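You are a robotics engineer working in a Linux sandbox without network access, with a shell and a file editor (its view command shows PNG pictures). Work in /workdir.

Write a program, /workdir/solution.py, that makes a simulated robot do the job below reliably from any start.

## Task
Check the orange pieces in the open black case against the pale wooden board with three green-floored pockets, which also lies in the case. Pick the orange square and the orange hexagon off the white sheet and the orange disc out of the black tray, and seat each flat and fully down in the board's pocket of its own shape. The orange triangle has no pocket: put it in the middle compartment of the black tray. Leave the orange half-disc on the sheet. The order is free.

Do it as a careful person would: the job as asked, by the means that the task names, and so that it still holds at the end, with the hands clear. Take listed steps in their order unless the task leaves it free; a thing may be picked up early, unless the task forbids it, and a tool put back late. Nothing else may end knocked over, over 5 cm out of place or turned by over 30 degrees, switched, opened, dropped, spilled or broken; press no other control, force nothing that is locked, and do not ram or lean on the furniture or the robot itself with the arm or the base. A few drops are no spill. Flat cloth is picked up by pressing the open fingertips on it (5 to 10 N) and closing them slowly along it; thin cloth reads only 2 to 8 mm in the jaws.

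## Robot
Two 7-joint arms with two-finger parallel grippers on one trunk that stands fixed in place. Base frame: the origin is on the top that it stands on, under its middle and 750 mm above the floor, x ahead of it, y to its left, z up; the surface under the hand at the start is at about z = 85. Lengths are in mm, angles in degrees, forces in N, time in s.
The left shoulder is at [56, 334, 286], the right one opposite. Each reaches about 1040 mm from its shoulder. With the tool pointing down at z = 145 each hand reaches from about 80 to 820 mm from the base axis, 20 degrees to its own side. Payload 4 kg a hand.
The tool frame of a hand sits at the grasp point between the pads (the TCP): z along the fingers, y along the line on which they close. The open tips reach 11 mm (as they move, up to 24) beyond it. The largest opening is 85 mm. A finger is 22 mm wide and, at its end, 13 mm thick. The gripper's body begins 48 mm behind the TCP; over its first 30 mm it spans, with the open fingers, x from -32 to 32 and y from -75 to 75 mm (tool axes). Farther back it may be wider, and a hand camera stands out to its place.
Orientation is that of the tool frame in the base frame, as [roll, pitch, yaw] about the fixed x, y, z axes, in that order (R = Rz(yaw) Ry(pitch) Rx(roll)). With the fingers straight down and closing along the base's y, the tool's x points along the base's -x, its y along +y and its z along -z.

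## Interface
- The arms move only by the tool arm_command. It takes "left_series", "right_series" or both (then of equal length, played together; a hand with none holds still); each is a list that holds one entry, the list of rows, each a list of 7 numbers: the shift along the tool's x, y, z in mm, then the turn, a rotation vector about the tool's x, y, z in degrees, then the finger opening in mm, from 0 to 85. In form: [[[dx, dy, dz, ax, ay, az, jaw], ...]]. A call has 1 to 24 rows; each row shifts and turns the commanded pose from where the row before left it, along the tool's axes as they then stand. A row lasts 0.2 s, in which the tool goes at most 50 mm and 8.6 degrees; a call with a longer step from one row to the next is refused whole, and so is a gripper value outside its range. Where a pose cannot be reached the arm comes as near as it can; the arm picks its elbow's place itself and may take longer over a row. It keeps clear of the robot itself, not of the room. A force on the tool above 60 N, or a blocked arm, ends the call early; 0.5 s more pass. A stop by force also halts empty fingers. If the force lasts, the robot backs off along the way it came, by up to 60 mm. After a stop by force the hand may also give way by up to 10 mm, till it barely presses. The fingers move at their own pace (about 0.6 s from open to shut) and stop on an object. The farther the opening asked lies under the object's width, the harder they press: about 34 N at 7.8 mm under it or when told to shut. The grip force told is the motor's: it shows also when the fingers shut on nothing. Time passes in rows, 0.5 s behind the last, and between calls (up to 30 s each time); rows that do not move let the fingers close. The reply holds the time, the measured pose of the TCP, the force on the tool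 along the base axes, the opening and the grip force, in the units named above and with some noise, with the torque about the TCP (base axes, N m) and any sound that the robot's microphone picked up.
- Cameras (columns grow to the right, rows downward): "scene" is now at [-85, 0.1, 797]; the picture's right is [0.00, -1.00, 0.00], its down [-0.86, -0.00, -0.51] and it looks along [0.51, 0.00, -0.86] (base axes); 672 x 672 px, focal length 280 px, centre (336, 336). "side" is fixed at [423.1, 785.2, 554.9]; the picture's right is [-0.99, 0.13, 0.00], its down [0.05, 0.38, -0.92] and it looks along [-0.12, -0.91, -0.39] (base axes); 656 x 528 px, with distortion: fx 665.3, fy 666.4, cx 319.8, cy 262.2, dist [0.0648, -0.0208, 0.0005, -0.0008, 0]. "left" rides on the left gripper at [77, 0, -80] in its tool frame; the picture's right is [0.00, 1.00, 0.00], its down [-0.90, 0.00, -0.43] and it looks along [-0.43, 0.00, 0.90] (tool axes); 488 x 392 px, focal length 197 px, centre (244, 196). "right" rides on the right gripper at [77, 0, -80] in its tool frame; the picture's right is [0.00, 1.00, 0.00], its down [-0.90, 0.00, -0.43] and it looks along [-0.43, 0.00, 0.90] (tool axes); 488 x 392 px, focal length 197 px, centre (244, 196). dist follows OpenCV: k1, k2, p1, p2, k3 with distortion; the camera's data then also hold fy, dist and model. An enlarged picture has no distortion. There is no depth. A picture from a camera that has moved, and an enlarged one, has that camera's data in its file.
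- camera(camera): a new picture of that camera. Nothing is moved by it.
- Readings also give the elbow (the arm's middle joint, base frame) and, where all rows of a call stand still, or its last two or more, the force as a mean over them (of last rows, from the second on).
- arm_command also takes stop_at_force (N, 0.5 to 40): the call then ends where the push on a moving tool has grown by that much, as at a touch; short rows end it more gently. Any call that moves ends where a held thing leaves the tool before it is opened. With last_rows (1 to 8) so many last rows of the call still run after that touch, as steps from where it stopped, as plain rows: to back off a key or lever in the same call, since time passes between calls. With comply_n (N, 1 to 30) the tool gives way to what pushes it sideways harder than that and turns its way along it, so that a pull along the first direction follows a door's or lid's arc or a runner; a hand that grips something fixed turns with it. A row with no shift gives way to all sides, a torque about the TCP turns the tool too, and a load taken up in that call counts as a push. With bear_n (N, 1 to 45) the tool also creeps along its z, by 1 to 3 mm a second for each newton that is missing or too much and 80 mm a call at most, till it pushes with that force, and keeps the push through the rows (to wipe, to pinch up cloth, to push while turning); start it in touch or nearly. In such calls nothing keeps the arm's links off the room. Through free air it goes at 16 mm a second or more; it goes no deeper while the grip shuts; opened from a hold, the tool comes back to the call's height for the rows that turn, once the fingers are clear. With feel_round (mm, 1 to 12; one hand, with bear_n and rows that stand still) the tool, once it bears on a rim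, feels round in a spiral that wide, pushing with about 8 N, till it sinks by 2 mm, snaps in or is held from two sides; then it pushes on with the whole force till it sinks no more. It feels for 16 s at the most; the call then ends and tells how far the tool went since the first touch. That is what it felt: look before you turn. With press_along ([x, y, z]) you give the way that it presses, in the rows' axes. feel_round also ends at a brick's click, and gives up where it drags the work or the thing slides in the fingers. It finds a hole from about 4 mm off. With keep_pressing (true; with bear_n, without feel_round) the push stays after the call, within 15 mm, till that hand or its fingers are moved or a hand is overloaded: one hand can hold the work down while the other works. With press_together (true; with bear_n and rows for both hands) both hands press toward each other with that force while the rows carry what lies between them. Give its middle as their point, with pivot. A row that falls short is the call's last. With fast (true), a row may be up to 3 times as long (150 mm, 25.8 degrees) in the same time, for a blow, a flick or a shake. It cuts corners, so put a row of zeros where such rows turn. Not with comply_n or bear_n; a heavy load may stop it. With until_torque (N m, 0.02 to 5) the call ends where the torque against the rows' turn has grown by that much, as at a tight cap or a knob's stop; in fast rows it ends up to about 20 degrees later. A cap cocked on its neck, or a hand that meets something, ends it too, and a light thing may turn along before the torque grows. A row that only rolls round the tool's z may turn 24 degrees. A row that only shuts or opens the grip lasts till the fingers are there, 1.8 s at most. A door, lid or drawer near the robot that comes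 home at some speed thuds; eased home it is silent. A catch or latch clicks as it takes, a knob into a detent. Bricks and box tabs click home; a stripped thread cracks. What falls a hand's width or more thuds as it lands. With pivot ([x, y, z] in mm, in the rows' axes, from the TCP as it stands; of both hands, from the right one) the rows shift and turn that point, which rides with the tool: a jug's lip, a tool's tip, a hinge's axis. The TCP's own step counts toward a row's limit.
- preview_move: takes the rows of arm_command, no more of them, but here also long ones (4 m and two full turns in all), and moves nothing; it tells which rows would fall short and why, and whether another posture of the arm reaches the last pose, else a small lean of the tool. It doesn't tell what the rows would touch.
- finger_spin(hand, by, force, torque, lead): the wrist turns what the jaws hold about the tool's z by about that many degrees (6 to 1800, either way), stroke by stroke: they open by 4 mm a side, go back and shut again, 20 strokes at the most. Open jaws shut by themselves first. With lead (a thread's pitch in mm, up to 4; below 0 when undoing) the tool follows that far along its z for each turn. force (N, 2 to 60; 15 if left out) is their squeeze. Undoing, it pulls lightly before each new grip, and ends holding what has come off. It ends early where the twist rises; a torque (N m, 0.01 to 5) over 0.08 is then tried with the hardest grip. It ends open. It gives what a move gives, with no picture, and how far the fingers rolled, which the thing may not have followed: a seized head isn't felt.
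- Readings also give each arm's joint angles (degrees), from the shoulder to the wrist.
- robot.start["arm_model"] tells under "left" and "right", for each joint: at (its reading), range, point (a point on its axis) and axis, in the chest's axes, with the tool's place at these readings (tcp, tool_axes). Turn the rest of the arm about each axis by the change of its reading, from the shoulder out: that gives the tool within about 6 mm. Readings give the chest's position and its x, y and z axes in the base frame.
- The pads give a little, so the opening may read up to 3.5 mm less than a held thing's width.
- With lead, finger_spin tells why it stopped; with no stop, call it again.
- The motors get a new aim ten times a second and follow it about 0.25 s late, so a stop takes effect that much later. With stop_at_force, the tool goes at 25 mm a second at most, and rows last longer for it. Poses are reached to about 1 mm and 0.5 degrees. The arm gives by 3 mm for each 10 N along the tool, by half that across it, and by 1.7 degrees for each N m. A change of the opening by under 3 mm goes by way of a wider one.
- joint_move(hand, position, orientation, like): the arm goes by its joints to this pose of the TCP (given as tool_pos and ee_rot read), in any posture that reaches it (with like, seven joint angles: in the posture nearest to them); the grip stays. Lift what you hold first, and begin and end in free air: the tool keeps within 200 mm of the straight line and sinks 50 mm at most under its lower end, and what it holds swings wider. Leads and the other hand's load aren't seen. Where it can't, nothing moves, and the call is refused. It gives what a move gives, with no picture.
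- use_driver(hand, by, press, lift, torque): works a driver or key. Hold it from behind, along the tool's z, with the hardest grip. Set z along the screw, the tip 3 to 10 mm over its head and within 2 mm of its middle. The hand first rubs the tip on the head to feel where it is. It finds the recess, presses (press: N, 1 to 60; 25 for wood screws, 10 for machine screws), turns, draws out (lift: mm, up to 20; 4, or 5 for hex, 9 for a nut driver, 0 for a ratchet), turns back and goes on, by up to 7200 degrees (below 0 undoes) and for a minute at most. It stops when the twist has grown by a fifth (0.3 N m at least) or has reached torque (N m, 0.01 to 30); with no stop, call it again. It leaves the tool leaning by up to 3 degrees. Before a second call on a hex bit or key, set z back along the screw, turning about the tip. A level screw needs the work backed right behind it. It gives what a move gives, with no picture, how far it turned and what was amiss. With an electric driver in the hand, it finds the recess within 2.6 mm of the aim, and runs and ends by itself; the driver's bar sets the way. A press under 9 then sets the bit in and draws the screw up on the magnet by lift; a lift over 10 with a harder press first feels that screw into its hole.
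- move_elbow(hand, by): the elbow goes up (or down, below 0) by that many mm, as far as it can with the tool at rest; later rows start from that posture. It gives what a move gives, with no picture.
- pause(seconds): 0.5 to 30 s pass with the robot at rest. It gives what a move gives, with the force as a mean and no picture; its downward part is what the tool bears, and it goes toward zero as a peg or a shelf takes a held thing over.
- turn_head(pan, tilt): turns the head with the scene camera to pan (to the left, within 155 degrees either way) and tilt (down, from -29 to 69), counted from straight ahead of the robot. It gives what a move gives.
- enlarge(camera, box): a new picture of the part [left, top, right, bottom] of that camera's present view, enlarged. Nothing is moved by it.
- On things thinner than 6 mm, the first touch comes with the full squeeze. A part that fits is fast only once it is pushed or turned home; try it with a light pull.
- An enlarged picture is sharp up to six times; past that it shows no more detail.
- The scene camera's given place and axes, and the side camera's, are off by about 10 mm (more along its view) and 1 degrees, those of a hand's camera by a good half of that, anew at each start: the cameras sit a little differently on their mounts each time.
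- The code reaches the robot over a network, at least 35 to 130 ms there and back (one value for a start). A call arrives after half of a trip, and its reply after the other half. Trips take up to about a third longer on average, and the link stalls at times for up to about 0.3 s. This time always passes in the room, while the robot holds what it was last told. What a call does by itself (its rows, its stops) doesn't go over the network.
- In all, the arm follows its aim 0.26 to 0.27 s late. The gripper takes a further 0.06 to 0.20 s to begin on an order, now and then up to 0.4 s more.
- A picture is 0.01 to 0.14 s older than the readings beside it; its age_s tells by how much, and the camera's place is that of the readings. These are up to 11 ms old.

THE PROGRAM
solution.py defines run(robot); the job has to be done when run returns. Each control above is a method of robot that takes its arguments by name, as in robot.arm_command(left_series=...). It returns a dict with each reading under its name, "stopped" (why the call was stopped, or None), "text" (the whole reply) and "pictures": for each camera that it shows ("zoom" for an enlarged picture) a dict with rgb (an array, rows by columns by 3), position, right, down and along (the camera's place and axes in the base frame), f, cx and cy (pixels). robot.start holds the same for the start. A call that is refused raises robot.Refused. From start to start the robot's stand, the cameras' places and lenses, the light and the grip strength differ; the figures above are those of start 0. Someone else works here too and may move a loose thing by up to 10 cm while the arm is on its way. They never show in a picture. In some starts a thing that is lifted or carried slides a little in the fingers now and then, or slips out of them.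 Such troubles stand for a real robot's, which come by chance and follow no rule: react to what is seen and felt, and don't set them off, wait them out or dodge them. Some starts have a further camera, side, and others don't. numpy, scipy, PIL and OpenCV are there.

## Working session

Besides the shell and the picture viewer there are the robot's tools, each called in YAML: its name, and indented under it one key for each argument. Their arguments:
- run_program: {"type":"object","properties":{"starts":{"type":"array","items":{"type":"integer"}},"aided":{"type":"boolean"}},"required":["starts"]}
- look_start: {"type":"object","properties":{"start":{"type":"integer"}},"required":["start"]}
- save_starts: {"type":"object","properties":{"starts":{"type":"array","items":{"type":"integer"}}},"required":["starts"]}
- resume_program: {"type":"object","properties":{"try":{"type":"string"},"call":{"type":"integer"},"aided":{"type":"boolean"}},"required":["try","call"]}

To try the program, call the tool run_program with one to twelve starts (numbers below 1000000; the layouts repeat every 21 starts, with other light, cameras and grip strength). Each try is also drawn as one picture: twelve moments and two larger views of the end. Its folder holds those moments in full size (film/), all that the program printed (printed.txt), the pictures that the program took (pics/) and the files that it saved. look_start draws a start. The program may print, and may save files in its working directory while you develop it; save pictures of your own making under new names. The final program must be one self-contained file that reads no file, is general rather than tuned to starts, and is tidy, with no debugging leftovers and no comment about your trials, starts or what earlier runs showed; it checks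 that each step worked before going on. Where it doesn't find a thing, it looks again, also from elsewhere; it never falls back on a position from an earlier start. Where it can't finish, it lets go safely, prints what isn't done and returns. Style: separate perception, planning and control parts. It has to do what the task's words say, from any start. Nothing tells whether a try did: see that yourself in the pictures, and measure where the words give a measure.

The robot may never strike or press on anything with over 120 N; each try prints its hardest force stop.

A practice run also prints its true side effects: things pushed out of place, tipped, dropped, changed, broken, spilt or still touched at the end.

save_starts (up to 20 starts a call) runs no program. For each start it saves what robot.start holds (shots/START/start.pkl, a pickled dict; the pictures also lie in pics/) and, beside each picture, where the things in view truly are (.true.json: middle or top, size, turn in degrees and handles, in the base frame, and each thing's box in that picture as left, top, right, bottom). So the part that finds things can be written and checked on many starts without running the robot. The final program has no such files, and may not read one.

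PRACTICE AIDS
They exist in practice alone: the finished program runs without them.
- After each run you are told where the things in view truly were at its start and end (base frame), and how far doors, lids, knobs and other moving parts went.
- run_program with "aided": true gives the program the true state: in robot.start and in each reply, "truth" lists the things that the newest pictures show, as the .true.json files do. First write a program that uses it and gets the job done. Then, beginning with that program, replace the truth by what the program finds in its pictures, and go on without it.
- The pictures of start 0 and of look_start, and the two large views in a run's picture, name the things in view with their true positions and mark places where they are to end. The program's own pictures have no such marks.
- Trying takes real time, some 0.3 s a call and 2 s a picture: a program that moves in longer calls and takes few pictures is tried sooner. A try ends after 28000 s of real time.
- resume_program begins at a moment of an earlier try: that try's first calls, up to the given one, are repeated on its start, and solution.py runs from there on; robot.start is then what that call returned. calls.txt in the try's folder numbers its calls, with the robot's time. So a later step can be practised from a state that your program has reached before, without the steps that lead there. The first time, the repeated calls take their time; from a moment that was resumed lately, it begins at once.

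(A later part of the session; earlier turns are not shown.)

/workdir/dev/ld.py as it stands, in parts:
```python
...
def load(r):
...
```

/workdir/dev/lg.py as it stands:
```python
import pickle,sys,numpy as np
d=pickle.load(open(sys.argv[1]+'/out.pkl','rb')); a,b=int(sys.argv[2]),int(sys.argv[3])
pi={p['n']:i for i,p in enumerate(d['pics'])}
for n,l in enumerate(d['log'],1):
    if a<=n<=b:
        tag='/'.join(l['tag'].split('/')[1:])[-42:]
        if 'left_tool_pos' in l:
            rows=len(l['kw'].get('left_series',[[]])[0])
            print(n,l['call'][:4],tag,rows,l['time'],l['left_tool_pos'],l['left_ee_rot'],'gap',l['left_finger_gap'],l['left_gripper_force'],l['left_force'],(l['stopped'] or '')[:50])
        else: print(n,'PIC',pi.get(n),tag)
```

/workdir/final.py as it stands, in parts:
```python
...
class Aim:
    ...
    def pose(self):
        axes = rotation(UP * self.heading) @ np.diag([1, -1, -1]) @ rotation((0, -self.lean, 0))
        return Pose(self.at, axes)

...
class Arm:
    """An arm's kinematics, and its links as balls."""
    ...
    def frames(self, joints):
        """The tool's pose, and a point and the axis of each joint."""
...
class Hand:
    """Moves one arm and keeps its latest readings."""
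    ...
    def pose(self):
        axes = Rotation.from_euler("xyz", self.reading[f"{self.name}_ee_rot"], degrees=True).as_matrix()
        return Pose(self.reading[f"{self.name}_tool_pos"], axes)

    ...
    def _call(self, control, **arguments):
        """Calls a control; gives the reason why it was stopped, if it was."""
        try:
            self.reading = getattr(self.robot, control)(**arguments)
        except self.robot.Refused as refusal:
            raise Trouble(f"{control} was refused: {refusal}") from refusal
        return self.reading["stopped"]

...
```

run_program:
  starts: [1,3,4,5]
  aided: true

```text
start 1: the program ran to its end; ended at 9 s after 4 calls; force stops 0; side effects: none; picture: runs/009_start1/film.png
truly, at the start (base frame, mm): triangle piece middle [459.0, 105.0, 91.0], turned -90.0 degrees; sorting tray middle compartment top [568.0, 52.0, 88.0], turned -90.0 degrees; square piece middle [381.0, 75.0, 91.0], turned -123.0 degrees; shape board square pocket top [229.0, 140.0, 91.0], turned -90.0 degrees; disc piece middle [571.0, 119.0, 92.0], turned -90.0 degrees; shape board disc pocket top [229.0, 70.0, 91.0], turned -90.0 degrees; hexagon piece middle [349.0, -10.0, 91.0], turned -90.0 degrees; shape board hexagon pocket top [229.0, 0.0, 91.0], turned -90.0 degrees; dimmer knob middle [439.0, -127.0, 377.0], turned to 180.0 degrees (shut 0.0, open 270.0); light dimmer middle [422.0, -123.0, 377.0], turned to 0.0 degrees (shut 0.0, open 50.0); case monitor middle [708.0, 127.0, 318.0], turned to -0.0 degrees (shut 0.0, open 24.0); black supply lead middle [390.0, 376.0, 111.0]; barrel plug middle [374.0, 322.0, 91.0], turned -93.0 degrees; ribbon cable middle [421.0, 386.0, 119.0], turned to 0.0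 degrees (shut -70.0, open 70.0); red supply lead middle [385.0, 377.0, 109.0]; focus ring middle [400.0, 50.0, 526.0], turned to 0.0 degrees (shut -60.0, open 60.0)
truly, at the end (base frame, mm): triangle piece middle [459.0, 105.0, 91.0], turned -90.0 degrees; sorting tray middle compartment top [568.0, 52.0, 88.0], turned -90.0 degrees; square piece middle [381.0, 75.0, 91.0], turned -123.0 degrees; shape board square pocket top [229.0, 140.0, 91.0], turned -90.0 degrees; disc piece middle [571.0, 119.0, 92.0], turned -90.0 degrees; shape board disc pocket top [229.0, 70.0, 91.0], turned -90.0 degrees; hexagon piece middle [349.0, -10.0, 91.0], turned -90.0 degrees; shape board hexagon pocket top [229.0, 0.0, 91.0], turned -90.0 degrees; dimmer knob middle [439.0, -127.0, 377.0], turned to 180.0 degrees (shut 0.0, open 270.0); light dimmer middle [422.0, -123.0, 377.0], turned to 0.0 degrees (shut 0.0, open 50.0); ribbon cable middle [421.0, 386.0, 119.0], turned to 0.0 degrees (shut -70.0, open 70.0); black supply lead middle [390.0, 376.0, 111.0]; red supply lead middle [385.0, 377.0, 109.0]; ribbon cable middle [435.0, 376.0, 107.0], turned to -0.0 degrees (shut -70.0, open 70.0); barrel plug middle [374.0, 322.0, 91.0], turned -93.0 degrees; ribbon cable middle [450.0, 421.0, 121.0], turned to 0.0 degrees (shut -70.0, open 70.0)
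truly, parts that move: dimmer knob turns from 0 (shut) to 270 (open) degrees: 180 at the start, 180 to 180 on the way, 180 at the end; light dimmer turns from 0 (shut) to 50 (open) degrees: 0 at the start, 0 to 0 on the way, 0 at the end; case monitor turns from 0 (shut) to 24 (open) degrees: -0 at the start, -0 to -0 on the way, -0 at the end; ribbon cable turns from -70 (shut) to 70 (open) degrees: 0 at the start, 0 to 0 on the way, 0 at the end; focus ring turns from -60 (shut) to 60 (open) degrees: 0 at the start, 0 to 0 on the way, 0 at the end; ribbon cable turns from -70 (shut) to 70 (open) degrees: 0 at the start, 0 to 0 on the way, 0 at the end; ribbon cable turns from -70 (shut) to 70 (open) degrees: 0 at the start, 0 to 0 on the way, 0 at the end; ribbon cable turns from -70 (shut) to 70 (open) degrees: -0 at the start, -0 to -0 on the way, -0 at the end
Not done: no piece was moved, as the arm did not reach its posture: None.
cpu 1 time 9.4 calls 4 pics 1

start 3: the program ran to its end; ended at 10 s after 4 calls; force stops 0; side effects: none; picture: runs/009_start3/film.png
truly, at the start (base frame, mm): triangle piece middle [510.0, 55.0, 91.0], turned -90.0 degrees; sorting tray middle compartment top [618.0, 2.0, 88.0], turned -90.0 degrees; square piece middle [431.0, 25.0, 91.0], turned -123.0 degrees; shape board square pocket top [279.0, 90.0, 91.0], turned -90.0 degrees; disc piece middle [621.0, 69.0, 92.0], turned -90.0 degrees; shape board disc pocket top [279.0, 20.0, 91.0], turned -90.0 degrees; hexagon piece middle [399.0, -60.0, 91.0], turned -90.0 degrees; shape board hexagon pocket top [279.0, -50.0, 91.0], turned -90.0 degrees; light dimmer middle [472.0, -173.0, 377.0], turned to 0.0 degrees (shut 0.0, open 50.0); dimmer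 knob middle [489.0, -177.0, 377.0], turned to 180.0 degrees (shut 0.0, open 270.0); focus ring middle [450.0, 0.0, 526.0], turned to 0.0 degrees (shut -60.0, open 60.0); stop button rim middle [289.0, -146.0, 104.0], turned to -0.0 degrees (shut 0.0, open 50.0); emergency stop button middle [289.0, -146.0, 104.0], slid to -0.0 (shut 0.0, open 4.0); black thumb screw middle [428.0, -149.0, 104.0], turned to -0.0 degrees (shut 0.0, open 180.0); barrel plug middle [424.0, 272.0, 91.0], turned -93.0 degrees; black supply lead middle [440.0, 326.0, 111.0]
truly, at the end (base frame, mm): triangle piece middle [510.0, 55.0, 91.0], turned -90.0 degrees; sorting tray middle compartment top [618.0, 2.0, 88.0], turned -90.0 degrees; square piece middle [431.0, 25.0, 91.0], turned -123.0 degrees; shape board square pocket top [279.0, 90.0, 91.0], turned -90.0 degrees; disc piece middle [621.0, 69.0, 92.0], turned -90.0 degrees; shape board disc pocket top [279.0, 20.0, 91.0], turned -90.0 degrees; hexagon piece middle [399.0, -60.0, 91.0], turned -90.0 degrees; shape board hexagon pocket top [279.0, -50.0, 91.0], turned -90.0 degrees; light dimmer middle [472.0, -173.0, 377.0], turned to 0.0 degrees (shut 0.0, open 50.0); dimmer knob middle [489.0, -177.0, 377.0], turned to 180.0 degrees (shut 0.0, open 270.0); focus ring middle [450.0, 0.0, 526.0], turned to 0.0 degrees (shut -60.0, open 60.0); black supply lead middle [440.0, 326.0, 111.0]; red supply lead middle [435.0, 327.0, 109.0]; ribbon cable middle [471.0, 336.0, 119.0], turned to 0.0 degrees (shut -70.0, open 70.0); ribbon cable middle [500.0, 371.0, 121.0], turned to 0.0 degrees (shut -70.0, open 70.0); barrel plug middle [424.0, 272.0, 91.0], turned -93.0 degrees
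truly, parts that move: light dimmer turns from 0 (shut) to 50 (open) degrees: 0 at the start, 0 to 0 on the way, 0 at the end; dimmer knob turns from 0 (shut) to 270 (open) degrees: 180 at the start, 180 to 180 on the way, 180 at the end; focus ring turns from -60 (shut) to 60 (open) degrees: 0 at the start, 0 to 0 on the way, 0 at the end; stop button rim turns from 0 (shut) to 50 (open) degrees: -0 at the start, -0 to -0 on the way, -0 at the end; emergency stop button slides from 0 (shut) to 4 (open) mm: -0 at the start, -0 to -0 on the way, -0 at the end; black thumb screw turns from 0 (shut) to 180 (open) degrees: -0 at the start, -0 to -0 on the way, -0 at the end; ribbon cable turns from -70 (shut) to 70 (open) degrees: 0 at the start, 0 to 0 on the way, 0 at the end; ribbon cable turns from -70 (shut) to 70 (open) degrees: -0 at the start, -0 to -0 on the way, -0 at the end
Not done: no piece was moved, as the arm did not reach its posture: None.
cpu 1 time 9.6 calls 4 pics 1

start 4: the program ran to its end; ended at 10 s after 4 calls; force stops 0; side effects: none; picture: runs/009_start4/film.png
truly, at the start (base frame, mm): triangle piece middle [460.0, 105.0, 91.0], turned -90.0 degrees; sorting tray middle compartment top [568.0, 52.0, 88.0], turned -90.0 degrees; square piece middle [381.0, 75.0, 91.0], turned -123.0 degrees; shape board square pocket top [229.0, 140.0, 91.0], turned -90.0 degrees; disc piece middle [571.0, 119.0, 92.0], turned -90.0 degrees; shape board disc pocket top [229.0, 70.0, 91.0], turned -90.0 degrees; hexagon piece middle [349.0, -10.0, 91.0], turned -90.0 degrees; shape board hexagon pocket top [229.0, 0.0, 91.0], turned -90.0 degrees; dimmer knob middle [439.0, -127.0, 377.0], turned to 180.0 degrees (shut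 0.0, open 270.0); light dimmer middle [422.0, -123.0, 377.0], turned to 0.0 degrees (shut 0.0, open 50.0); focus ring middle [400.0, 50.0, 526.0], turned to 0.0 degrees (shut -60.0, open 60.0); black thumb screw middle [378.0, -99.0, 104.0], turned to -0.0 degrees (shut 0.0, open 180.0); case monitor middle [708.0, 126.0, 318.0], turned to -0.0 degrees (shut 0.0, open 24.0); semicircle piece middle [437.0, 26.0, 91.0], turned 37.0 degrees; black sorting tray middle [568.0, 52.0, 101.0], turned -90.0 degrees; barrel plug middle [374.0, 322.0, 91.0], turned -93.0 degrees
truly, at the end (base frame, mm): triangle piece middle [460.0, 105.0, 91.0], turned -90.0 degrees; sorting tray middle compartment top [568.0, 52.0, 88.0], turned -90.0 degrees; square piece middle [381.0, 75.0, 91.0], turned -123.0 degrees; shape board square pocket top [229.0, 140.0, 91.0], turned -90.0 degrees; disc piece middle [571.0, 119.0, 92.0], turned -90.0 degrees; shape board disc pocket top [229.0, 70.0, 91.0], turned -90.0 degrees; hexagon piece middle [349.0, -10.0, 91.0], turned -90.0 degrees; shape board hexagon pocket top [229.0, 0.0, 91.0], turned -90.0 degrees; dimmer knob middle [439.0, -127.0, 377.0], turned to 180.0 degrees (shut 0.0, open 270.0); light dimmer middle [422.0, -123.0, 377.0], turned to 0.0 degrees (shut 0.0, open 50.0); ribbon cable middle [421.0, 386.0, 119.0], turned to 0.0 degrees (shut -70.0, open 70.0); black supply lead middle [390.0, 376.0, 111.0]; red supply lead middle [385.0, 377.0, 109.0]; ribbon cable middle [436.0, 376.0, 107.0], turned to -0.0 degrees (shut -70.0, open 70.0); barrel plug middle [374.0, 322.0, 91.0], turned -93.0 degrees; ribbon cable middle [450.0, 421.0, 121.0], turned to 0.0 degrees (shut -70.0, open 70.0)
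truly, parts that move: dimmer knob turns from 0 (shut) to 270 (open) degrees: 180 at the start, 180 to 180 on the way, 180 at the end; light dimmer turns from 0 (shut) to 50 (open) degrees: 0 at the start, 0 to 0 on the way, 0 at the end; focus ring turns from -60 (shut) to 60 (open) degrees: 0 at the start, 0 to 0 on the way, 0 at the end; black thumb screw turns from 0 (shut) to 180 (open) degrees: -0 at the start, -0 to -0 on the way, -0 at the end; case monitor turns from 0 (shut) to 24 (open) degrees: -0 at the start, -0 to -0 on the way, -0 at the end; ribbon cable turns from -70 (shut) to 70 (open) degrees: 0 at the start, 0 to 0 on the way, 0 at the end; ribbon cable turns from -70 (shut) to 70 (open) degrees: 0 at the start, 0 to 0 on the way, 0 at the end; ribbon cable turns from -70 (shut) to 70 (open) degrees: -0 at the start, -0 to -0 on the way, -0 at the end
Not done: no piece was moved, as the arm did not reach its posture: None.
cpu 1 time 9.6 calls 4 pics 1

start 5: the program ran to its end; ended at 412 s after 249 calls; force stops 0; side effects: none; picture: runs/009_start5/film.png
truly, at the start (base frame, mm): triangle piece middle [460.0, 55.0, 91.0], turned -90.0 degrees; sorting tray middle compartment top [568.0, 2.0, 88.0], turned -90.0 degrees; square piece middle [381.0, 25.0, 91.0], turned -123.0 degrees; shape board square pocket top [229.0, 90.0, 91.0], turned -90.0 degrees; disc piece middle [571.0, 69.0, 92.0], turned -90.0 degrees; shape board disc pocket top [229.0, 20.0, 91.0], turned -90.0 degrees; hexagon piece middle [349.0, -60.0, 91.0], turned -90.0 degrees; shape board hexagon pocket top [229.0, -50.0, 91.0], turned -90.0 degrees; dimmer knob middle [439.0, -177.0, 377.0], turned to 180.0 degrees (shut 0.0, open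 270.0); light dimmer middle [422.0, -173.0, 377.0], turned to 0.0 degrees (shut 0.0, open 50.0); focus ring middle [400.0, 0.0, 526.0], turned to 0.0 degrees (shut -60.0, open 60.0); black thumb screw middle [378.0, -149.0, 104.0], turned to -0.0 degrees (shut 0.0, open 180.0); semicircle piece middle [437.0, -24.0, 91.0], turned 37.0 degrees; black sorting tray middle [568.0, 2.0, 101.0], turned -90.0 degrees; barrel plug middle [374.0, 272.0, 91.0], turned -93.0 degrees; white sheet middle [399.0, 0.0, 87.0], turned -90.0 degrees
truly, at the end (base frame, mm): triangle piece middle [569.0, -4.0, 92.0], turned -90.0 degrees; sorting tray middle compartment top [568.0, 2.0, 88.0], turned -90.0 degrees; square piece middle [235.0, 88.0, 94.0], turned 179.0 degrees; shape board square pocket top [235.0, 88.0, 91.0], turned -91.0 degrees; disc piece middle [235.0, 16.0, 94.0], turned -78.0 degrees; shape board disc pocket top [234.0, 18.0, 91.0], turned -91.0 degrees; hexagon piece middle [233.0, -53.0, 94.0], turned -88.0 degrees; shape board hexagon pocket top [233.0, -52.0, 91.0], turned -91.0 degrees; barrel plug middle [374.0, 272.0, 91.0], turned -93.0 degrees; ribbon cable middle [428.0, 280.0, 92.0], turned to 0.0 degrees (shut -70.0, open 70.0); black supply lead middle [390.0, 326.0, 111.0]; red supply lead middle [385.0, 327.0, 109.0]; ribbon cable middle [421.0, 336.0, 119.0], turned to 0.0 degrees (shut -70.0, open 70.0); ribbon cable middle [436.0, 326.0, 107.0], turned to -0.0 degrees (shut -70.0, open 70.0); light dimmer middle [422.0, -173.0, 377.0], turned to 0.0 degrees (shut 0.0, open 50.0); ribbon cable middle [450.0, 371.0, 121.0], turned to 0.0 degrees (shut -70.0, open 70.0)
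truly, parts that move: dimmer knob turns from 0 (shut) to 270 (open) degrees: 180 at the start, 180 to 180 on the way, 180 at the end; light dimmer turns from 0 (shut) to 50 (open) degrees: 0 at the start, 0 to 0 on the way, 0 at the end; focus ring turns from -60 (shut) to 60 (open) degrees: 0 at the start, 0 to 0 on the way, 0 at the end; black thumb screw turns from 0 (shut) to 180 (open) degrees: -0 at the start, -0 to -0 on the way, -0 at the end; ribbon cable turns from -70 (shut) to 70 (open) degrees: 0 at the start, 0 to 0 on the way, 0 at the end; ribbon cable turns from -70 (shut) to 70 (open) degrees: 0 at the start, 0 to 0 on the way, 0 at the end; ribbon cable turns from -70 (shut) to 70 (open) degrees: -0 at the start, -0 to -0 on the way, -0 at the end; ribbon cable turns from -70 (shut) to 70 (open) degrees: 0 at the start, 0 to 0 on the way, 0 at the end
5.1] 93.66 0.7 1.0
   look triangle [568.    1.8  99.5] 90.04 0.21 1.0
   look triangle [568.3   1.6  93.7] 90.12 0.24 1.0
   down True [-0.6  0.3 -0.7] -14.38
   look triangle [568.1   2.2  93. ] 90.15 0.01 1.0
GRASP disc 270.37 0 2 7
   look disc [571.1  69.8  92.9] 1.35 0.01 0.85
   floor 87.92 88.78 [ 0.6 -0.3  0.2]
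   gap 40.6 41.04 [0.9, 0.4, 2.9] [ 0.1 -1.3 -0.4]
   look disc [569.1  67.8 126.1] -1.02 0.84 1.0
Looking again: the left arm was stopped: stopped in row 13 (left hand): the held thing left the tool; the commanded pose is now the measured one.
board [228.5  20.4  94.6] -0.15 0.96
sheet [399.4  -0.4  87.9] 0.01 0.96
tray [567.7   1.8 116.9] 0.37
  triangle [568.6   1.4  92.9] 90.09 0.0 True
  hexagon [227.9 -49.4  96. ] 0.39 0.0 True
  square [228.5  89.9  96. ] -0.21 0.0 True
  half-disc [437.4 -24.   92.9] 126.84 0.0 False
  disc [279.5  62.7  96.8] 5.14 11.65 False
inspected [279.5  62.7  96.8] 3 ['disc']
  disc [279.1  62.6  96.3] -5.14 8.15 False
GRASP disc 345.37 0 0 10
   look disc [278.9  62.9  96.3] 4.68 8.17 0.65
   floor 94.62 94.81 [-0.2 -0.5  1.4]
   gap 40.5 41.08 [0.4, 0.1, -0.2] [-0.3 -0.1  0.3]
   look disc [279.4  64.  109.8] -4.14 9.05 0.51
Looking again: the disc is not where it was expected.
board [228.5  20.6  94.6] -0.14 1.0
sheet [399.6  -0.6  87.9] 0.01 1.0
tray [567.7   2.5 116.9] 0.37
  triangle [568.6   1.6  92.9] 90.02 0.0 True
  square [228.5  90.1  95.9] -0.2 0.01 True
  hexagon [227.9 -49.3  95.9] 0.41 0.0 True
  disc [440.   79.3  92.8] 2.68 2.24 False
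  half-disc [437.7 -24.1  92.9] 126.92 0.0 False
inspected [440.   79.3  92.8] 2 ['disc']
  disc [439.6  79.2  92.8] -3.62 0.0 False
GRASP disc 210.37 -10 0 10
   look disc [439.8  79.2  92.7] 14.54 0.01 1.0
   floor 87.92 87.9 [1.2 0.1 1.6]
   gap 40.7 41.03 [-0.3, -0.3, 0.7] [ 1.5  0.1 -0.4]
   look disc [440.   80.3 103.9] 20.13 0.67 1.0
   look disc [228.2  19.5 106.7] 22.98 0.25 0.95
board [229.   20.3  94.6] -0.13 0.77
Looking again: the left arm was stopped: stopped in row 4 (left hand): the held thing left the tool; the commanded pose is now the measured one.
board [233.9  18.6  94.6] -0.84 0.79
sheet [399.6  -0.4  87.9] 0.02 1.0
tray [567.7   2.5 116.9] 0.37
  triangle [568.6   1.7  92.9] 90.29 0.0 True
  hexagon [232.8 -53.   96. ] 2.38 0.0 True
  disc [234.5  16.8  95.9] -26.24 0.0 True
  square [235.1  87.8  95.9] -1.05 0.0 True
  half-disc [437.6 -24.   92.9] 126.92 0.0 False
Done: all four pieces are in place.
cpu 64 time 411.9 calls 249 pics 61
```

```bash
cd /workdir && cat runs/009_start5/printed.txt | head -60; python3 dev/lg.py runs/009_start5 222 242; for s in 1 3 4; do python3 - <<EOF
import pickle
d=pickle.load(open('runs/009_start$s/out.pkl','rb'))
print(d['start']['left_joint angles'],d['start']['left_tool_pos'])
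for l in d['log'][1:]: print([round(x) for x in l['kw']['like']],l['left_joint angles'],l['left_tool_pos'],l['left_elbow'],l['text'][:200].replace('\n',' | '))
EOF
done
```

```text
sheet [403.3   2.5  88. ] 0.0 0.0
cal [-1.7 -5.1  7.   0.  -0.2  0.1 -0. ] [227.6  20.4  94.6] -0.17 [1. 1. 1. 1. 1. 1.]
board [228.7  20.3  94.6] -0.15 1.0
sheet [399.7   0.2  87.9] 0.03 1.0
tray [567.7   1.8 116.9] 0.37
  square [381.3  25.5  92.8] 56.94 0.0 False
  disc [571.2  69.1  92.9] 1.87 0.0 False
  half-disc [437.7 -23.5  92.8] 126.95 0.0 False
  hexagon [349.3 -59.8  92.8] -0.08 0.0 False
  triangle [460.4  60.2  93.8] 90.53 4.12 False
inspected [460.4  60.2  93.8] 2 ['triangle']
  triangle [459.7  60.2  93. ] 89.95 0.0 False
GRASP square 236.94 -20 0 10
   look square [381.4  25.5  92.7] 56.91 0.1 1.0
   floor 87.92 88.08 [ 1.4 -0.8  1.5]
   gap 41.5 41.0 [0.4, -0.7, 0.1] [1.6 0.1 0.4]
   look square [380.9  23.9 105.5] 56.83 0.11 1.0
   look square [228.3  91.8 108.7] -0.06 0.23 0.9
board [228.6  20.1  94.6] -0.13 0.8
   look square [228.7  90.   99.1] -0.08 0.06 1.0
   down True [-0.1  0.2  0.6] -1.84
   look square [228.5  89.7  96. ] -0.23 0.02 1.0
GRASP hexagon 329.92 -20 0 10
   look hexagon [349.6 -60.5  92.8] 0.04 0.03 1.0
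   floor 87.92 88.0 [1.4 0.1 1.3]
   gap 37.9 38.0 [0.1, -0.3, -0.9] [1.3 0.1 0.1]
   look hexagon [349.7 -59.4 104.7] -0.43 0.41 1.0
   look hexagon [228.7 -51.5 107.4] -0.24 0.47 0.81
board [228.6  20.   94.6] -0.15 0.57
   look hexagon [228.1 -49.3  98.2] 0.84 0.53 0.97
   down True [ 0.5 -0.4  1.3] -0.88
   look hexagon [227.8 -49.5  95.8] 0.52 0.03 1.0
GRASP triangle 239.95 -10 0 10
   look triangle [459.7  60.2  93. ] 89.95 0.0 0.0
Looking again: the triangle is not where it was expected.
board [228.5  20.4  94.6] -0.16 0.96
sheet [399.5  -0.3  87.9] 0.04 1.0
tray [567.7   1.8 116.9] 0.37
  disc [571.3  69.   92.9] -0.4 0.0 False
  hexagon [227.8 -49.4  96. ] 0.46 0.0 True
  square [228.5  90.1  95.9] -0.21 0.0 True
  half-disc [437.4 -24.   92.9] 126.93 0.0 False
  triangle [442.2  84.8  93. ] 93.58 0.0 False
GRASP triangle 303.58 -10 0 10
   look triangle [441.7  84.5  93. ] 93.63 0.0 1.0
   floor 87.96 87.88 [-0.4  0.   1. ]
   gap 32.0 31.65 [-0.6, 0.3, -0.2] [ 1.  -0.4  0.1]
   look triangle [442.1  84.3 105.1] 93.66 0.7 1.0
   look triangle [568.    1.8  99.5] 90.04 0.21 1.0
   look triangle [568.3   1.6  93.7] 90.12 0.24 1.0
   down True [-0.6  0.3 -0.7] -14.38
   look triangle [568.1   2.2  93. ] 90.15 0.01 1.0
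GRASP disc 270.37 0 2 7
   look disc [571.1  69.8  92.9] 1.35 0.01 0.85
   floor 87.92 88.78 [ 0.6 -0.3  0.2]
   gap 40.6 41.04 [0.9, 0.4, 2.9] [ 0.1 -1.3 -0.4]
   look disc [569.1  67.8 126.1] -1.02 0.84 1.0
Looking again: the left arm was stopped: stopped in row 13 (left hand): the held thing left the tool; the commanded pose is now the measured one.
board [228.5  20.4  94.6] -0.15 0.96
sheet [399.4  -0.4  87.9] 0.01 0.96
222 arm_ pick/settle/shift 1 368.2 [440.9, 80.1, 115.0] [179.8, -10.1, -149.5] gap 50.9 0.1 [-1.7, 0.0, 0.2] 
223 arm_ pick/touch_down/shift 6 370.1 [439.9, 79.7, 110.2] [179.8, -10.1, -149.6] gap 50.9 0.0 [-0.5, -0.2, 0.6] stopped in row 6 (left hand): the force on the too
224 arm_ pick/shift 1 370.9 [439.5, 79.8, 112.6] [179.8, -10.1, -149.5] gap 50.9 0.1 [0.4, -0.1, -0.2] 
225 arm_ pick/squeeze/grip 1 372.3 [439.6, 79.7, 113.0] [179.8, -10.1, -149.5] gap 40.7 39.1 [-0.3, -0.3, 0.7] 
226 arm_ pick/rise/follow 5 373.9 [439.6, 80.2, 124.6] [179.8, -10.1, -149.5] gap 40.7 38.8 [-0.4, -0.2, 0.3] 
227 PIC 54 pick/look_at_load/look_at
228 arm_ put/bring_over/travel/follow 7 376.7 [379.6, 159.4, 125.3] [-179.7, -9.9, -150.1] gap 40.7 39.2 [0.2, -0.3, -0.1] 
229 arm_ put/bring_over/travel/follow 18 380.9 [227.7, 19.4, 127.5] [-180.0, -9.7, -150.0] gap 40.7 39.3 [-0.2, -0.3, -0.3] 
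230 PIC 55 put/bring_over/look_at_load/look_at
231 PIC 56 put
232 arm_ put/settle/follow 4 382.4 [226.6, 19.4, 124.8] [-179.9, -9.1, -150.1] gap 32.8 0.1 [-0.2, -0.2, 0.0] stopped in row 4 (left hand): the held thing left 
233 arm_ recover/grip 1 383.3 [226.7, 19.4, 124.8] [-179.9, -9.1, -150.1] gap 40.8 0.1 [0.0, -0.3, 1.3] 
234 arm_ recover/rise/follow 5 384.9 [227.7, 19.2, 138.8] [-179.9, -9.1, -150.0] gap 40.8 0.0 [-0.8, 0.1, 0.8] 
235 arm_ survey/pictures_of/travel/follow 10 387.6 [227.4, 54.3, 173.4] [179.9, -14.6, -120.1] gap 40.8 0.0 [0.6, 0.2, 0.3] 
236 move ures_of/travel/swing_elbow_out/raise_elbow 0 388.8 [227.4, 54.1, 173.3] [179.9, -14.5, -120.1] gap 40.8 0.0 [0.6, -0.1, -0.4] 
237 arm_ survey/pictures_of/travel/follow 10 391.4 [228.9, 89.2, 208.7] [179.8, -19.9, -90.1] gap 40.8 0.1 [-0.1, 0.4, -0.3] 
238 arm_ survey/pictures_of/grip 1 392.8 [228.9, 89.1, 208.6] [179.8, -19.9, -90.1] gap 85.1 0.0 [0.1, 0.6, 0.1] 
239 PIC 57 survey/pictures_of
240 arm_ survey/pictures_of/travel/follow 7 395.0 [228.2, 43.8, 224.4] [180.0, -0.2, -89.7] gap 85.1 0.1 [-0.3, 0.1, 0.0] 
241 PIC 58 survey/pictures_of
242 move ures_of/travel/swing_elbow_out/raise_elbow 0 396.9 [228.3, 43.7, 224.2] [180.0, -0.2, -89.7] gap 85.1 0.0 [-0.2, 0.3, -0.6] 
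[119.3, -22.7, 82.0, 98.5, 22.6, 85.2, 140.0] [382.6, 255.1, 343.5]
[119, -11, 101, 99, 11, 83, 100] [117.8, -12.1, 98.2, 99.5, 12.0, 82.5, 99.1] [375.7, 282.2, 330.9] [108.4, 396.7, 696.5] time: 4.0 | left_tool_pos: [375.7, 282.2, 330.9] | left_ee_rot: [176.5, -0.7, -120.8] | left_force: [-0.8, -0.6, -0.1] | left_torque: [0.01, 0.0, 0.0] | left_finger_gap: 85.0 | left_gripper_force: 0.0 | left_joint 
[119, 0, 119, 100, 0, 80, 61] [110.4, 0.6, 110.8, 100.2, -0.5, 79.9, 61.2] [379.4, 311.5, 342.2] [66.7, 315.3, 707.3] time: 6.7 | left_tool_pos: [379.4, 311.5, 342.2] | left_ee_rot: [-179.9, 0.1, -60.8] | left_force: [-0.2, -0.4, 0.3] | left_torque: [0.0, 0.01, -0.02] | left_finger_gap: 85.0 | left_gripper_force: 0.0 | left_joint 
[72, 0, 73, 100, 0, 80, 61] [109.4, 0.4, 111.0, 100.4, -0.3, 79.7, 62.4] [379.8, 319.4, 340.8] [68.6, 315.2, 705.7] time: 9.4 | left_tool_pos: [379.8, 319.4, 340.8] | left_ee_rot: [-179.9, 0.0, -60.8] | left_force: [0.5, -0.5, -0.3] | left_torque: [0.01, 0.03, 0.01] | left_finger_gap: 85.0 | left_gripper_force: 0.0 | left_joint 
[24.6, -0.4, -4.2, 92.2, 0.0, 88.2, 151.2] [330.9, 178.9, 387.3]
[25, 0, 10, 96, 0, 84, 108] [16.8, 0.0, 2.5, 95.9, -0.2, 84.0, 108.2] [363.1, 250.5, 364.5] [66.3, 336.2, 705.0] time: 4.1 | left_tool_pos: [363.1, 250.5, 364.5] | left_ee_rot: [-179.9, -0.2, -122.4] | left_force: [0.2, 0.2, -0.7] | left_torque: [0.03, 0.02, 0.0] | left_finger_gap: 85.5 | left_gripper_force: 0.1 | left_joint 
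[25, 0, 25, 100, 0, 80, 64] [9.2, 0.6, 9.3, 99.3, -0.3, 80.3, 64.6] [375.0, 327.7, 342.7] [68.1, 335.7, 709.0] time: 7.1 | left_tool_pos: [375.0, 327.7, 342.7] | left_ee_rot: [179.7, -0.1, -64.4] | left_force: [0.1, 0.1, -0.6] | left_torque: [-0.01, 0.02, 0.02] | left_finger_gap: 85.5 | left_gripper_force: 0.1 | left_joint 
[-29, 0, -29, 100, 0, 80, 64] [9.3, -0.8, 9.1, 100.8, 0.0, 80.2, 64.3] [364.3, 327.4, 342.3] [55.2, 338.1, 707.0] time: 9.6 | left_tool_pos: [364.3, 327.4, 342.3] | left_ee_rot: [179.8, -0.1, -64.5] | left_force: [-1.0, 0.8, -0.6] | left_torque: [0.01, 0.0, 0.01] | left_finger_gap: 85.5 | left_gripper_force: 0.1 | left_joint a
[87.9, -11.7, 50.7, 96.6, 9.1, 90.9, 142.3] [309.6, 213.3, 395.4]
[88, -6, 69, 98, 5, 85, 103] [81.8, -4.2, 65.1, 98.1, 2.9, 85.5, 104.5] [350.9, 255.5, 362.6] [66.6, 356.1, 708.5] time: 3.8 | left_tool_pos: [350.9, 255.5, 362.6] | left_ee_rot: [178.5, -1.4, -121.6] | left_force: [0.1, 0.2, 0.2] | left_torque: [-0.01, 0.02, 0.0] | left_finger_gap: 85.1 | left_gripper_force: 0.1 | left_joint a
[88, 0, 88, 100, 0, 80, 63] [76.5, 0.7, 76.9, 99.7, -0.7, 80.3, 63.2] [381.6, 317.4, 343.1] [72.4, 323.9, 705.7] time: 6.6 | left_tool_pos: [381.6, 317.4, 343.1] | left_ee_rot: [179.9, 0.1, -62.6] | left_force: [0.3, -0.2, 0.0] | left_torque: [-0.03, 0.02, 0.04] | left_finger_gap: 85.1 | left_gripper_force: 0.0 | left_joint a
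[36, 0, 37, 100, 0, 80, 63] [76.7, -1.5, 76.0, 100.5, 1.4, 80.0, 61.8] [377.4, 324.9, 341.8] [70.1, 335.8, 705.6] time: 9.6 | left_tool_pos: [377.4, 324.9, 341.8] | left_ee_rot: [179.9, 0.1, -62.8] | left_force: [-0.4, -0.5, -0.1] | left_torque: [-0.01, 0.0, 0.0] | left_finger_gap: 85.1 | left_gripper_force: 0.1 | left_joint a
```

```bash
cd /workdir && for r in 004_start3 005_start1; do echo == $r; cat runs/$r/printed.txt | cut -c1-220 | head -30; cat runs/$r/calls.txt | cut -c1-260 | head -12; done; python3 - <<'EOF'
import pickle,glob
for s in range(20):
    d=pickle.load(open(f'shots/{s}/start.pkl','rb'))
    print(s,d['left_joint angles'],d['left_tool_pos'],d['left_elbow'])
print(d['arm_model']['left']['range'])
EOF
```

```text
== 004_start3
go t 3.2 [330.9, 178.9, 387.4] [-180.0, 0.0, -180.0] F [-0.7, 0.4, 0.2] gap 85.5 0.0 q [24.6, -0.4, -4.2, 92.2, 0.0, 88.2, 151.2] el [58.9, 338.5, 705.0] 
go t 5.5 [339.5, 190.1, 159.9] [-180.0, -0.1, -180.0] F [0.3, 0.5, -0.2] gap 85.5 0.0 q [22.4, 13.2, -4.6, 122.9, 1.5, 44.0, 152.1] el [150.3, 297.1, 695.0] 
go t 7.2 [341.9, 190.7, 118.2] [-180.0, 0.0, -180.0] F [0.0, -1.0, 0.5] gap 85.5 0.0 q [22.3, 18.7, -4.7, 126.2, 2.6, 35.2, 151.2] el [185.7, 285.1, 683.6] 
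touch85_0 t 12.3 [338.2, 190.3, 95.7] [-180.0, 0.0, -180.0] F [0.8, 0.1, 0.8] gap 85.5 0.1 q [22.7, 21.7, -4.7, 128.3, 3.4, 30.1, 150.0] el [204.9, 273.4, 677.1] stopped in row 22 (left hand): the force on the tool chang
   >> ["stopped in row 22 (left hand): the force on the tool changed by as much as was asked; the commanded pose now lies on the row's line, as far along as the tool got"]
hold t 13.7 [338.3, 190.2, 95.7] [-180.0, 0.0, -180.0] F [0.3, 0.6, 0.0] gap 85.5 0.2 q [22.7, 21.7, -4.7, 128.3, 3.4, 30.1, 150.0] el [204.9, 273.4, 677.1] 
up2 t 15.1 [338.3, 190.1, 97.7] [-180.0, 0.0, -180.0] F [0.4, 1.0, -0.8] gap 85.5 0.0 q [22.7, 21.4, -4.7, 128.2, 3.4, 30.5, 150.0] el [203.1, 277.0, 678.7] 
go t 16.0 [341.7, 190.7, 119.1] [-180.0, 0.1, -180.0] F [1.6, 0.8, 0.0] gap 85.5 0.0 q [21.7, 18.6, -5.4, 126.3, 3.0, 35.2, 150.7] el [186.4, 287.2, 685.1] 
go t 17.4 [339.4, 189.6, 117.5] [-180.0, 0.0, -180.0] F [-0.1, 0.1, 0.0] gap 70.5 0.1 q [22.0, 18.6, -5.5, 126.6, 3.1, 34.9, 150.2] el [185.4, 284.0, 683.0] 
touch70_0 t 21.5 [338.1, 188.8, 101.3] [-180.0, 0.0, -180.0] F [-0.1, 0.9, -0.3] gap 70.5 0.1 q [22.3, 20.9, -5.5, 127.9, 3.8, 31.3, 149.3] el [202.3, 277.8, 678.5] stopped in row 17 (left hand): the force on the tool ch
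   >> ["stopped in row 17 (left hand): the force on the tool changed by as much as was asked; the commanded pose now lies on the row's line, as far along as the tool got"]
hold t 23.0 [339.0, 188.6, 101.2] [-180.0, 0.0, -180.0] F [0.1, 0.5, -0.1] gap 70.5 0.3 q [22.3, 21.0, -5.5, 127.7, 3.8, 31.4, 149.4] el [202.3, 277.8, 678.5] 
up2 t 24.4 [338.7, 188.8, 103.3] [-180.0, 0.0, -180.0] F [0.3, 0.4, -0.8] gap 70.5 0.0 q [22.2, 20.7, -5.6, 127.6, 3.7, 31.8, 149.4] el [199.2, 277.5, 682.3] 
go t 25.2 [340.2, 190.4, 117.0] [-180.0, 0.1, -180.0] F [0.0, -0.1, -0.1] gap 70.5 0.0 q [21.3, 18.8, -6.1, 126.6, 3.4, 34.7, 150.1] el [185.9, 285.4, 684.4] 
go t 26.7 [338.8, 190.1, 117.9] [-180.0, 0.1, -180.0] F [-0.2, -0.3, -0.2] gap 55.0 0.0 q [21.4, 18.5, -6.1, 126.7, 3.4, 34.8, 149.9] el [184.3, 285.4, 686.2] 
touch55_0 t 30.2 [339.4, 189.8, 104.8] [-180.0, 0.0, -180.0] F [-0.6, -0.3, 0.0] gap 55.0 0.3 q [21.5, 20.5, -6.0, 127.5, 4.0, 32.1, 149.4] el [198.8, 283.0, 679.7] stopped in row 14 (left hand): the force on the tool ch
   >> ["stopped in row 14 (left hand): the force on the tool changed by as much as was asked; the commanded pose now lies on the row's line, as far along as the tool got"]
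hold t 31.6 [339.4, 189.9, 104.9] [-180.0, 0.0, -180.0] F [-0.1, 0.5, -0.2] gap 55.0 0.0 q [21.5, 20.4, -6.0, 127.5, 3.9, 32.1, 149.4] el [198.8, 283.0, 679.7] 
push2 t 33.1 [339.4, 189.8, 104.8] [-180.0, 0.1, -180.0] F [-1.2, 0.7, 5.5] gap 55.8 0.0 q [21.6, 20.5, -6.0, 127.5, 4.0, 32.1, 149.3] el [198.8, 283.0, 679.7] 
up2 t 34.6 [339.6, 191.3, 105.0] [-180.0, 0.1, -180.0] F [-0.1, 0.2, -0.6] gap 55.3 0.2 q [21.3, 20.4, -6.1, 127.6, 4.0, 32.1, 149.6] el [196.3, 280.8, 680.3] 
go t 35.5 [340.4, 189.4, 118.4] [-179.9, 0.1, -180.0] F [-1.6, 0.1, -0.4] gap 55.3 0.0 q [21.0, 18.6, -6.6, 126.4, 3.7, 35.0, 149.7] el [186.2, 286.3, 684.3] 
go t 36.9 [340.4, 190.7, 117.1] [-179.9, 0.1, -180.0] F [0.4, -0.2, -0.6] gap 48.4 0.1 q [20.9, 18.8, -6.6, 126.6, 3.7, 34.8, 149.8] el [189.3, 288.6, 682.7] 
touch48_0 t 40.3 [339.7, 189.3, 106.4] [-180.0, 0.0, -180.0] F [-0.1, 0.5, 1.2] gap 48.4 0.7 q [21.1, 20.4, -6.6, 127.3, 4.2, 32.6, 149.2] el [198.0, 282.0, 679.7] stopped in row 14 (left hand): the force on the tool cha
   >> ["stopped in row 14 (left hand): the force on the tool changed by as much as was asked; the commanded pose now lies on the row's line, as far along as the tool got"]
hold t 41.7 [340.2, 190.2, 106.2] [-180.0, 0.0, -180.0] F [-0.3, 0.1, 0.6] gap 48.4 0.1 q [21.0, 20.4, -6.6, 127.3, 4.2, 32.6, 149.3] el [200.3, 282.0, 679.6] 
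up2 t 43.1 [339.7, 189.3, 108.6] [-180.0, 0.0, -180.0] F [0.1, 0.4, 0.3] gap 48.4 0.1 q [21.0, 20.0, -6.7, 127.1, 4.1, 33.0, 149.2] el [195.6, 285.7, 679.2] 
go t 44.0 [339.3, 189.5, 117.7] [-180.0, 0.0, -180.0] F [-0.2, -0.3, -0.7] gap 48.4 0.0 q [20.7, 18.7, -7.1, 126.5, 3.9, 35.0, 149.4] el [189.7, 289.8, 684.7] 
go t 45.6 [340.2, 190.4, 118.7] [-180.0, 0.0, -180.0] F [-0.5, -0.2, -0.3] gap 41.2 0.1 q [20.5, 18.6, -7.1, 126.3, 3.9, 35.2, 149.7] el [189.7, 289.8, 684.7] 
touch41_0 t 47.8 [340.6, 189.9, 107.3] [-180.0, 0.0, -180.0] F [0.1, 0.1, 0.7] gap 41.2 0.0 q [20.7, 20.3, -7.0, 127.1, 4.4, 32.8, 149.0] el [199.0, 282.5, 679.8] stopped in row 8 (left hand): the force on the tool chang
   >> ["stopped in row 8 (left hand): the force on the tool changed by as much as was asked; the commanded pose now lies on the row's line, as far along as the tool got"]
1 3.2 s arm_command
2 5.5 s arm_command
3 7.2 s arm_command
4 12.3 s arm_command
5 13.7 s arm_command
6 15.1 s arm_command
7 16.0 s arm_command
8 17.4 s arm_command
9 21.5 s arm_command
10 23.0 s arm_command
11 24.4 s arm_command
12 25.2 s arm_command
== 005_start1
go t 2.8 [382.6, 255.1, 343.4] [-180.0, 0.0, -180.0] F [-0.4, -0.2, -0.4] gap 85.0 0.1 q [119.3, -22.7, 82.0, 98.5, 22.6, 85.2, 140.0] el [144.8, 462.6, 674.5] 
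go t 3.9 [360.2, 280.9, 299.2] [-180.0, 0.0, -180.0] F [0.3, 0.0, -0.3] gap 85.0 0.1 q [110.8, -25.1, 76.6, 109.0, 24.9, 78.3, 139.1] el [130.8, 490.5, 669.5] 
[110.8 -25.1  76.6 109.   24.9  78.3 139.1] [ -51.2   45.  -111.4  106.    41.3   93.1  114.9]
want [ 78.4 -11.1  39.  108.4  28.2  81.3 134.3] [351.6 281.9 358.3]
jm t 6.5 [351.5, 281.9, 359.0] [163.9, 13.8, 179.2] F [0.9, 0.9, 0.0] gap 85.0 0.1 q [76.7, -10.8, 37.4, 108.4, 28.1, 81.1, 134.4] el [47.4, 404.0, 700.4] 
want [ 46.    3.    1.4 107.8  31.5  84.2 129.4] [351.2 266.4 338.1]
jm t 9.0 [351.7, 266.5, 338.3] [147.9, 12.0, 175.3] F [0.8, 0.5, -0.3] gap 85.0 0.0 q [49.1, 2.9, 4.6, 107.8, 31.4, 84.1, 129.3] el [74.9, 316.9, 706.4] 
want [ 13.6  17.  -36.2 107.2  34.7  87.2 124.6] [352.6 260.9 278.3]
jm t 11.4 [349.7, 260.2, 281.9] [144.5, 1.2, 173.3] F [0.0, -0.4, 1.3] gap 85.0 0.0 q [14.4, 16.2, -35.8, 107.4, 34.6, 87.4, 124.7] el [173.3, 305.8, 689.4] 
   >> ['the left forearm leant on something, up to 48 N', 'hardest press of base, trunk or arm so far: 48 N']
want [-18.8  31.  -73.8 106.6  38.   90.2 119.7] [349.7 259.  248.4]
jm t 12.9 [349.2, 256.5, 275.1] [145.9, 0.2, 172.3] F [-0.2, -0.3, -0.2] gap 85.0 0.1 q [8.3, 17.9, -43.7, 107.6, 35.4, 87.5, 123.7] el [182.8, 320.1, 687.2] stopped (left hand): the arm was blocked (forearm on something
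   >> ['the left forearm leant on something, up to 78 N', 'hardest press of base, trunk or arm so far: 56 N', 'stops so far: 1', 'stopped (left hand): the arm was blocked (forearm on something outside); the commanded pos
want [ -51.2   45.  -111.4  106.    41.3   93.1  114.9] [360.2 280.9 299.2]
jm t 14.6 [345.8, 249.7, 267.4] [148.8, -1.5, 171.2] F [0.1, 0.0, -0.1] gap 85.0 0.2 q [-0.9, 21.3, -56.0, 107.6, 36.5, 88.5, 121.8] el [206.8, 342.4, 682.8] stopped (left hand): the arm was blocked (forearm on something
   >> ['the left forearm leant on something, up to 71 N', 'hardest press of base, trunk or arm so far: 56 N', 'stops so far: 2', 'stopped (left hand): the arm was blocked (forearm on something outside); the commanded pos
go t 16.7 [269.6, 151.4, 188.8] [-179.9, -0.2, -179.8] F [0.3, -0.4, -0.8] gap 85.0 0.0 q [-16.0, 14.0, -65.1, 124.4, 16.2, 50.8, 120.9] el [152.0, 364.7, 691.3] 
   >> ['the left forearm leant on something, up to 4 N', 'hardest press of base, trunk or arm so far: 56 N', 'stops so far: 2']
go t 19.2 [250.9, 107.7, 171.4] [-179.9, -9.9, -135.4] F [-0.4, 0.3, 0.3] gap 85.0 0.0 q [-5.3, 17.2, -53.4, 124.2, 5.4, 45.1, 84.8] el [178.6, 347.1, 689.9] 
   >> ['hardest press of base, trunk or arm so far: 56 N', 'stops so far: 2']
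go t 22.1 [251.1, 120.4, 169.1] [-180.0, -15.1, -79.9] F [0.2, 0.3, 0.9] gap 85.0 0.0 q [-8.7, 4.6, -46.5, 136.2, -13.7, 30.1, 53.7] el [87.5, 341.7, 706.2] 
   >> ['hardest press of base, trunk or arm so far: 56 N', 'stops so far: 2']
go t 25.9 [359.3, 279.8, 199.3] [179.8, 0.1, -180.0] F [0.9, -0.4, 0.7] gap 85.0 0.0 q [-35.1, 13.6, -52.5, 119.2, 13.8, 53.2, 155.1] el [134.8, 393.3, 694.9] 
   >> ['hardest press of base, trunk or arm so far: 56 N', 'stops so far: 2']
go t 28.3 [531.3, 277.7, 168.7] [179.7, 10.0, -180.0] F [0.6, -0.7, -0.2] gap 85.0 0.1 q [-21.2, 30.9, -41.6, 102.8, 31.6, 47.4, 145.1] el [256.0, 415.9, 647.5] 
   >> ['hardest press of base, trunk or arm so far: 56 N', 'stops so far: 2']
go t 30.5 [528.4, 281.8, 301.3] [-179.8, 10.1, -179.9] F [-0.2, -0.3, 0.0] gap 85.0 0.0 q [-27.7, 22.5, -49.0, 88.7, 21.3, 67.4, 155.5] el [196.9, 411.3, 679.4] 
   >> ['hardest press of base, trunk or arm so far: 56 N', 'stops so far: 2']
go t 32.5 [559.5, 280.8, 400.4] [-179.8, -0.2, -180.0] F [1.6, -0.3, 0.6] gap 85.0 0.0 q [-15.1, 33.0, -46.0, 52.5, 23.4, 102.3, 159.3] el [274.5, 396.6, 641.0] 
   >> ['hardest press of base, trunk or arm so far: 56 N', 'stops so far: 2']
1 2.8 s arm_command
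2 3.9 s arm_command
3 6.5 s joint_move
4 9.0 s joint_move
5 11.4 s joint_move
6 12.9 s joint_move
7 14.6 s joint_move
8 16.7 s arm_command
9 16.8 s enlarge
10 19.2 s arm_command
11 19.4 s enlarge
12 22.1 s arm_command
0 [-42.9, 34.0, -97.4, 93.3, 33.7, 91.4, 125.0] [395.6, 234.9, 339.8] [219.4, 496.0, 641.0]
1 [119.3, -22.7, 82.0, 98.5, 22.6, 85.2, 140.0] [382.6, 255.1, 343.5] [144.8, 462.6, 674.5]
2 [-2.2, 16.0, -36.4, 79.5, 9.4, 87.5, 146.5] [430.5, 161.9, 369.4] [169.3, 343.1, 692.0]
3 [24.6, -0.4, -4.2, 92.2, 0.0, 88.2, 151.2] [330.9, 178.9, 387.3] [58.9, 338.5, 705.0]
4 [87.9, -11.7, 50.7, 96.6, 9.1, 90.9, 142.3] [309.6, 213.3, 395.4] [63.9, 409.9, 699.3]
5 [10.2, 5.5, -25.6, 86.9, 2.4, 88.1, 144.2] [349.3, 139.9, 385.5] [96.5, 330.4, 705.8]
6 [22.7, 0.2, -6.5, 94.7, 0.0, 85.1, 150.7] [332.9, 175.6, 370.3] [65.1, 335.8, 706.3]
7 [24.3, 20.5, 49.5, 78.6, -15.4, 87.8, -156.1] [491.7, 395.7, 355.4] [200.4, 275.8, 678.1]
8 [-13.0, 11.5, -40.1, 86.1, 7.4, 85.1, 152.8] [411.5, 205.2, 363.5] [137.6, 356.5, 699.6]
9 [-18.8, 15.4, -49.6, 93.7, 12.0, 76.5, 147.4] [413.4, 201.4, 310.9] [159.3, 371.7, 692.7]
10 [-44.2, 26.2, -75.1, 84.0, 25.3, 88.9, 150.2] [452.0, 301.5, 353.0] [182.0, 463.7, 667.0]
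11 [-37.4, 29.9, -76.3, 79.4, 29.0, 92.5, 144.5] [468.7, 275.1, 360.5] [215.1, 460.5, 656.0]
12 [5.0, 11.4, -19.5, 91.3, 3.9, 78.0, 155.1] [417.4, 192.8, 324.1] [140.4, 328.9, 697.8]
13 [-41.2, 20.5, -79.0, 91.9, 20.2, 84.4, 140.9] [398.5, 228.9, 344.0] [158.0, 432.1, 678.1]
14 [-40.9, 29.7, -91.7, 89.9, 29.8, 90.8, 129.4] [401.5, 225.2, 353.1] [207.3, 472.7, 656.1]
15 [-0.7, 14.8, -32.4, 82.5, 7.9, 85.0, 148.5] [427.9, 168.3, 357.3] [161.8, 337.0, 694.0]
16 [0.7, 15.0, -31.0, 82.7, 7.7, 84.3, 148.4] [429.0, 165.2, 353.4] [165.4, 334.5, 691.9]
17 [-36.4, 29.1, -85.8, 91.2, 29.0, 86.8, 129.5] [408.8, 210.8, 333.0] [217.3, 457.3, 658.2]
18 [-26.9, 20.4, -64.3, 93.5, 18.8, 77.9, 140.1] [414.5, 199.0, 309.1] [184.9, 401.6, 682.8]
19 [-10.5, 15.4, -43.5, 85.3, 10.7, 83.5, 146.8] [423.0, 180.5, 348.9] [165.9, 357.8, 690.4]
[[-175.0, 175.0], [-126.0, 126.0], [-175.0, 175.0], [2.0, 145.0], [-175.0, 175.0], [-117.0, 117.0], [-175.0, 175.0]]
```

```bash
cd /workdir && cat > /tmp/probe.py <<'EOF'

def run(robot):
    hand=Hand(robot,'left'); arm=Arm(robot.start,'left')
    def jm(q):
        q=np.array(q,float); tool=arm.frames(q)[0]
        a=Rotation.from_matrix(tool.axes).as_euler('xyz',degrees=True)
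        try: hand._call('joint_move',hand='left',position=tool.at.tolist(),orientation=a.tolist(),like=q.tolist())
        except Trouble as t: print(t)
        print(q.astype(int),hand.joints,hand.reading['time'],hand.pose.at)
    for q in [(25,0,25,100,0,80,64),(-10,4,-10,100,0,80,64),(-45,4,-45,100,0,80,64),(-5,-4,-5,100,0,80,64),(35,-4,35,100,0,80,64),(75,-4,75,100,0,80,64),(115,-4,115,100,0,80,64),
              (45,0,45,100,0,80,64),(-25,0,-25,100,0,80,64),(100,0,100,100,0,80,64),(-30,0,-30,100,0,80,64),(0,0,0,100,0,60,64),(30,0,30,100,0,80,64),(-60,8,-60,100,0,80,64),(-30,8,-30,100,0,80,64),(0,8,0,100,0,80,64)]:
        jm(q)
EOF
cat final.py /tmp/probe.py > solution.py
```

```text
(no output)
```

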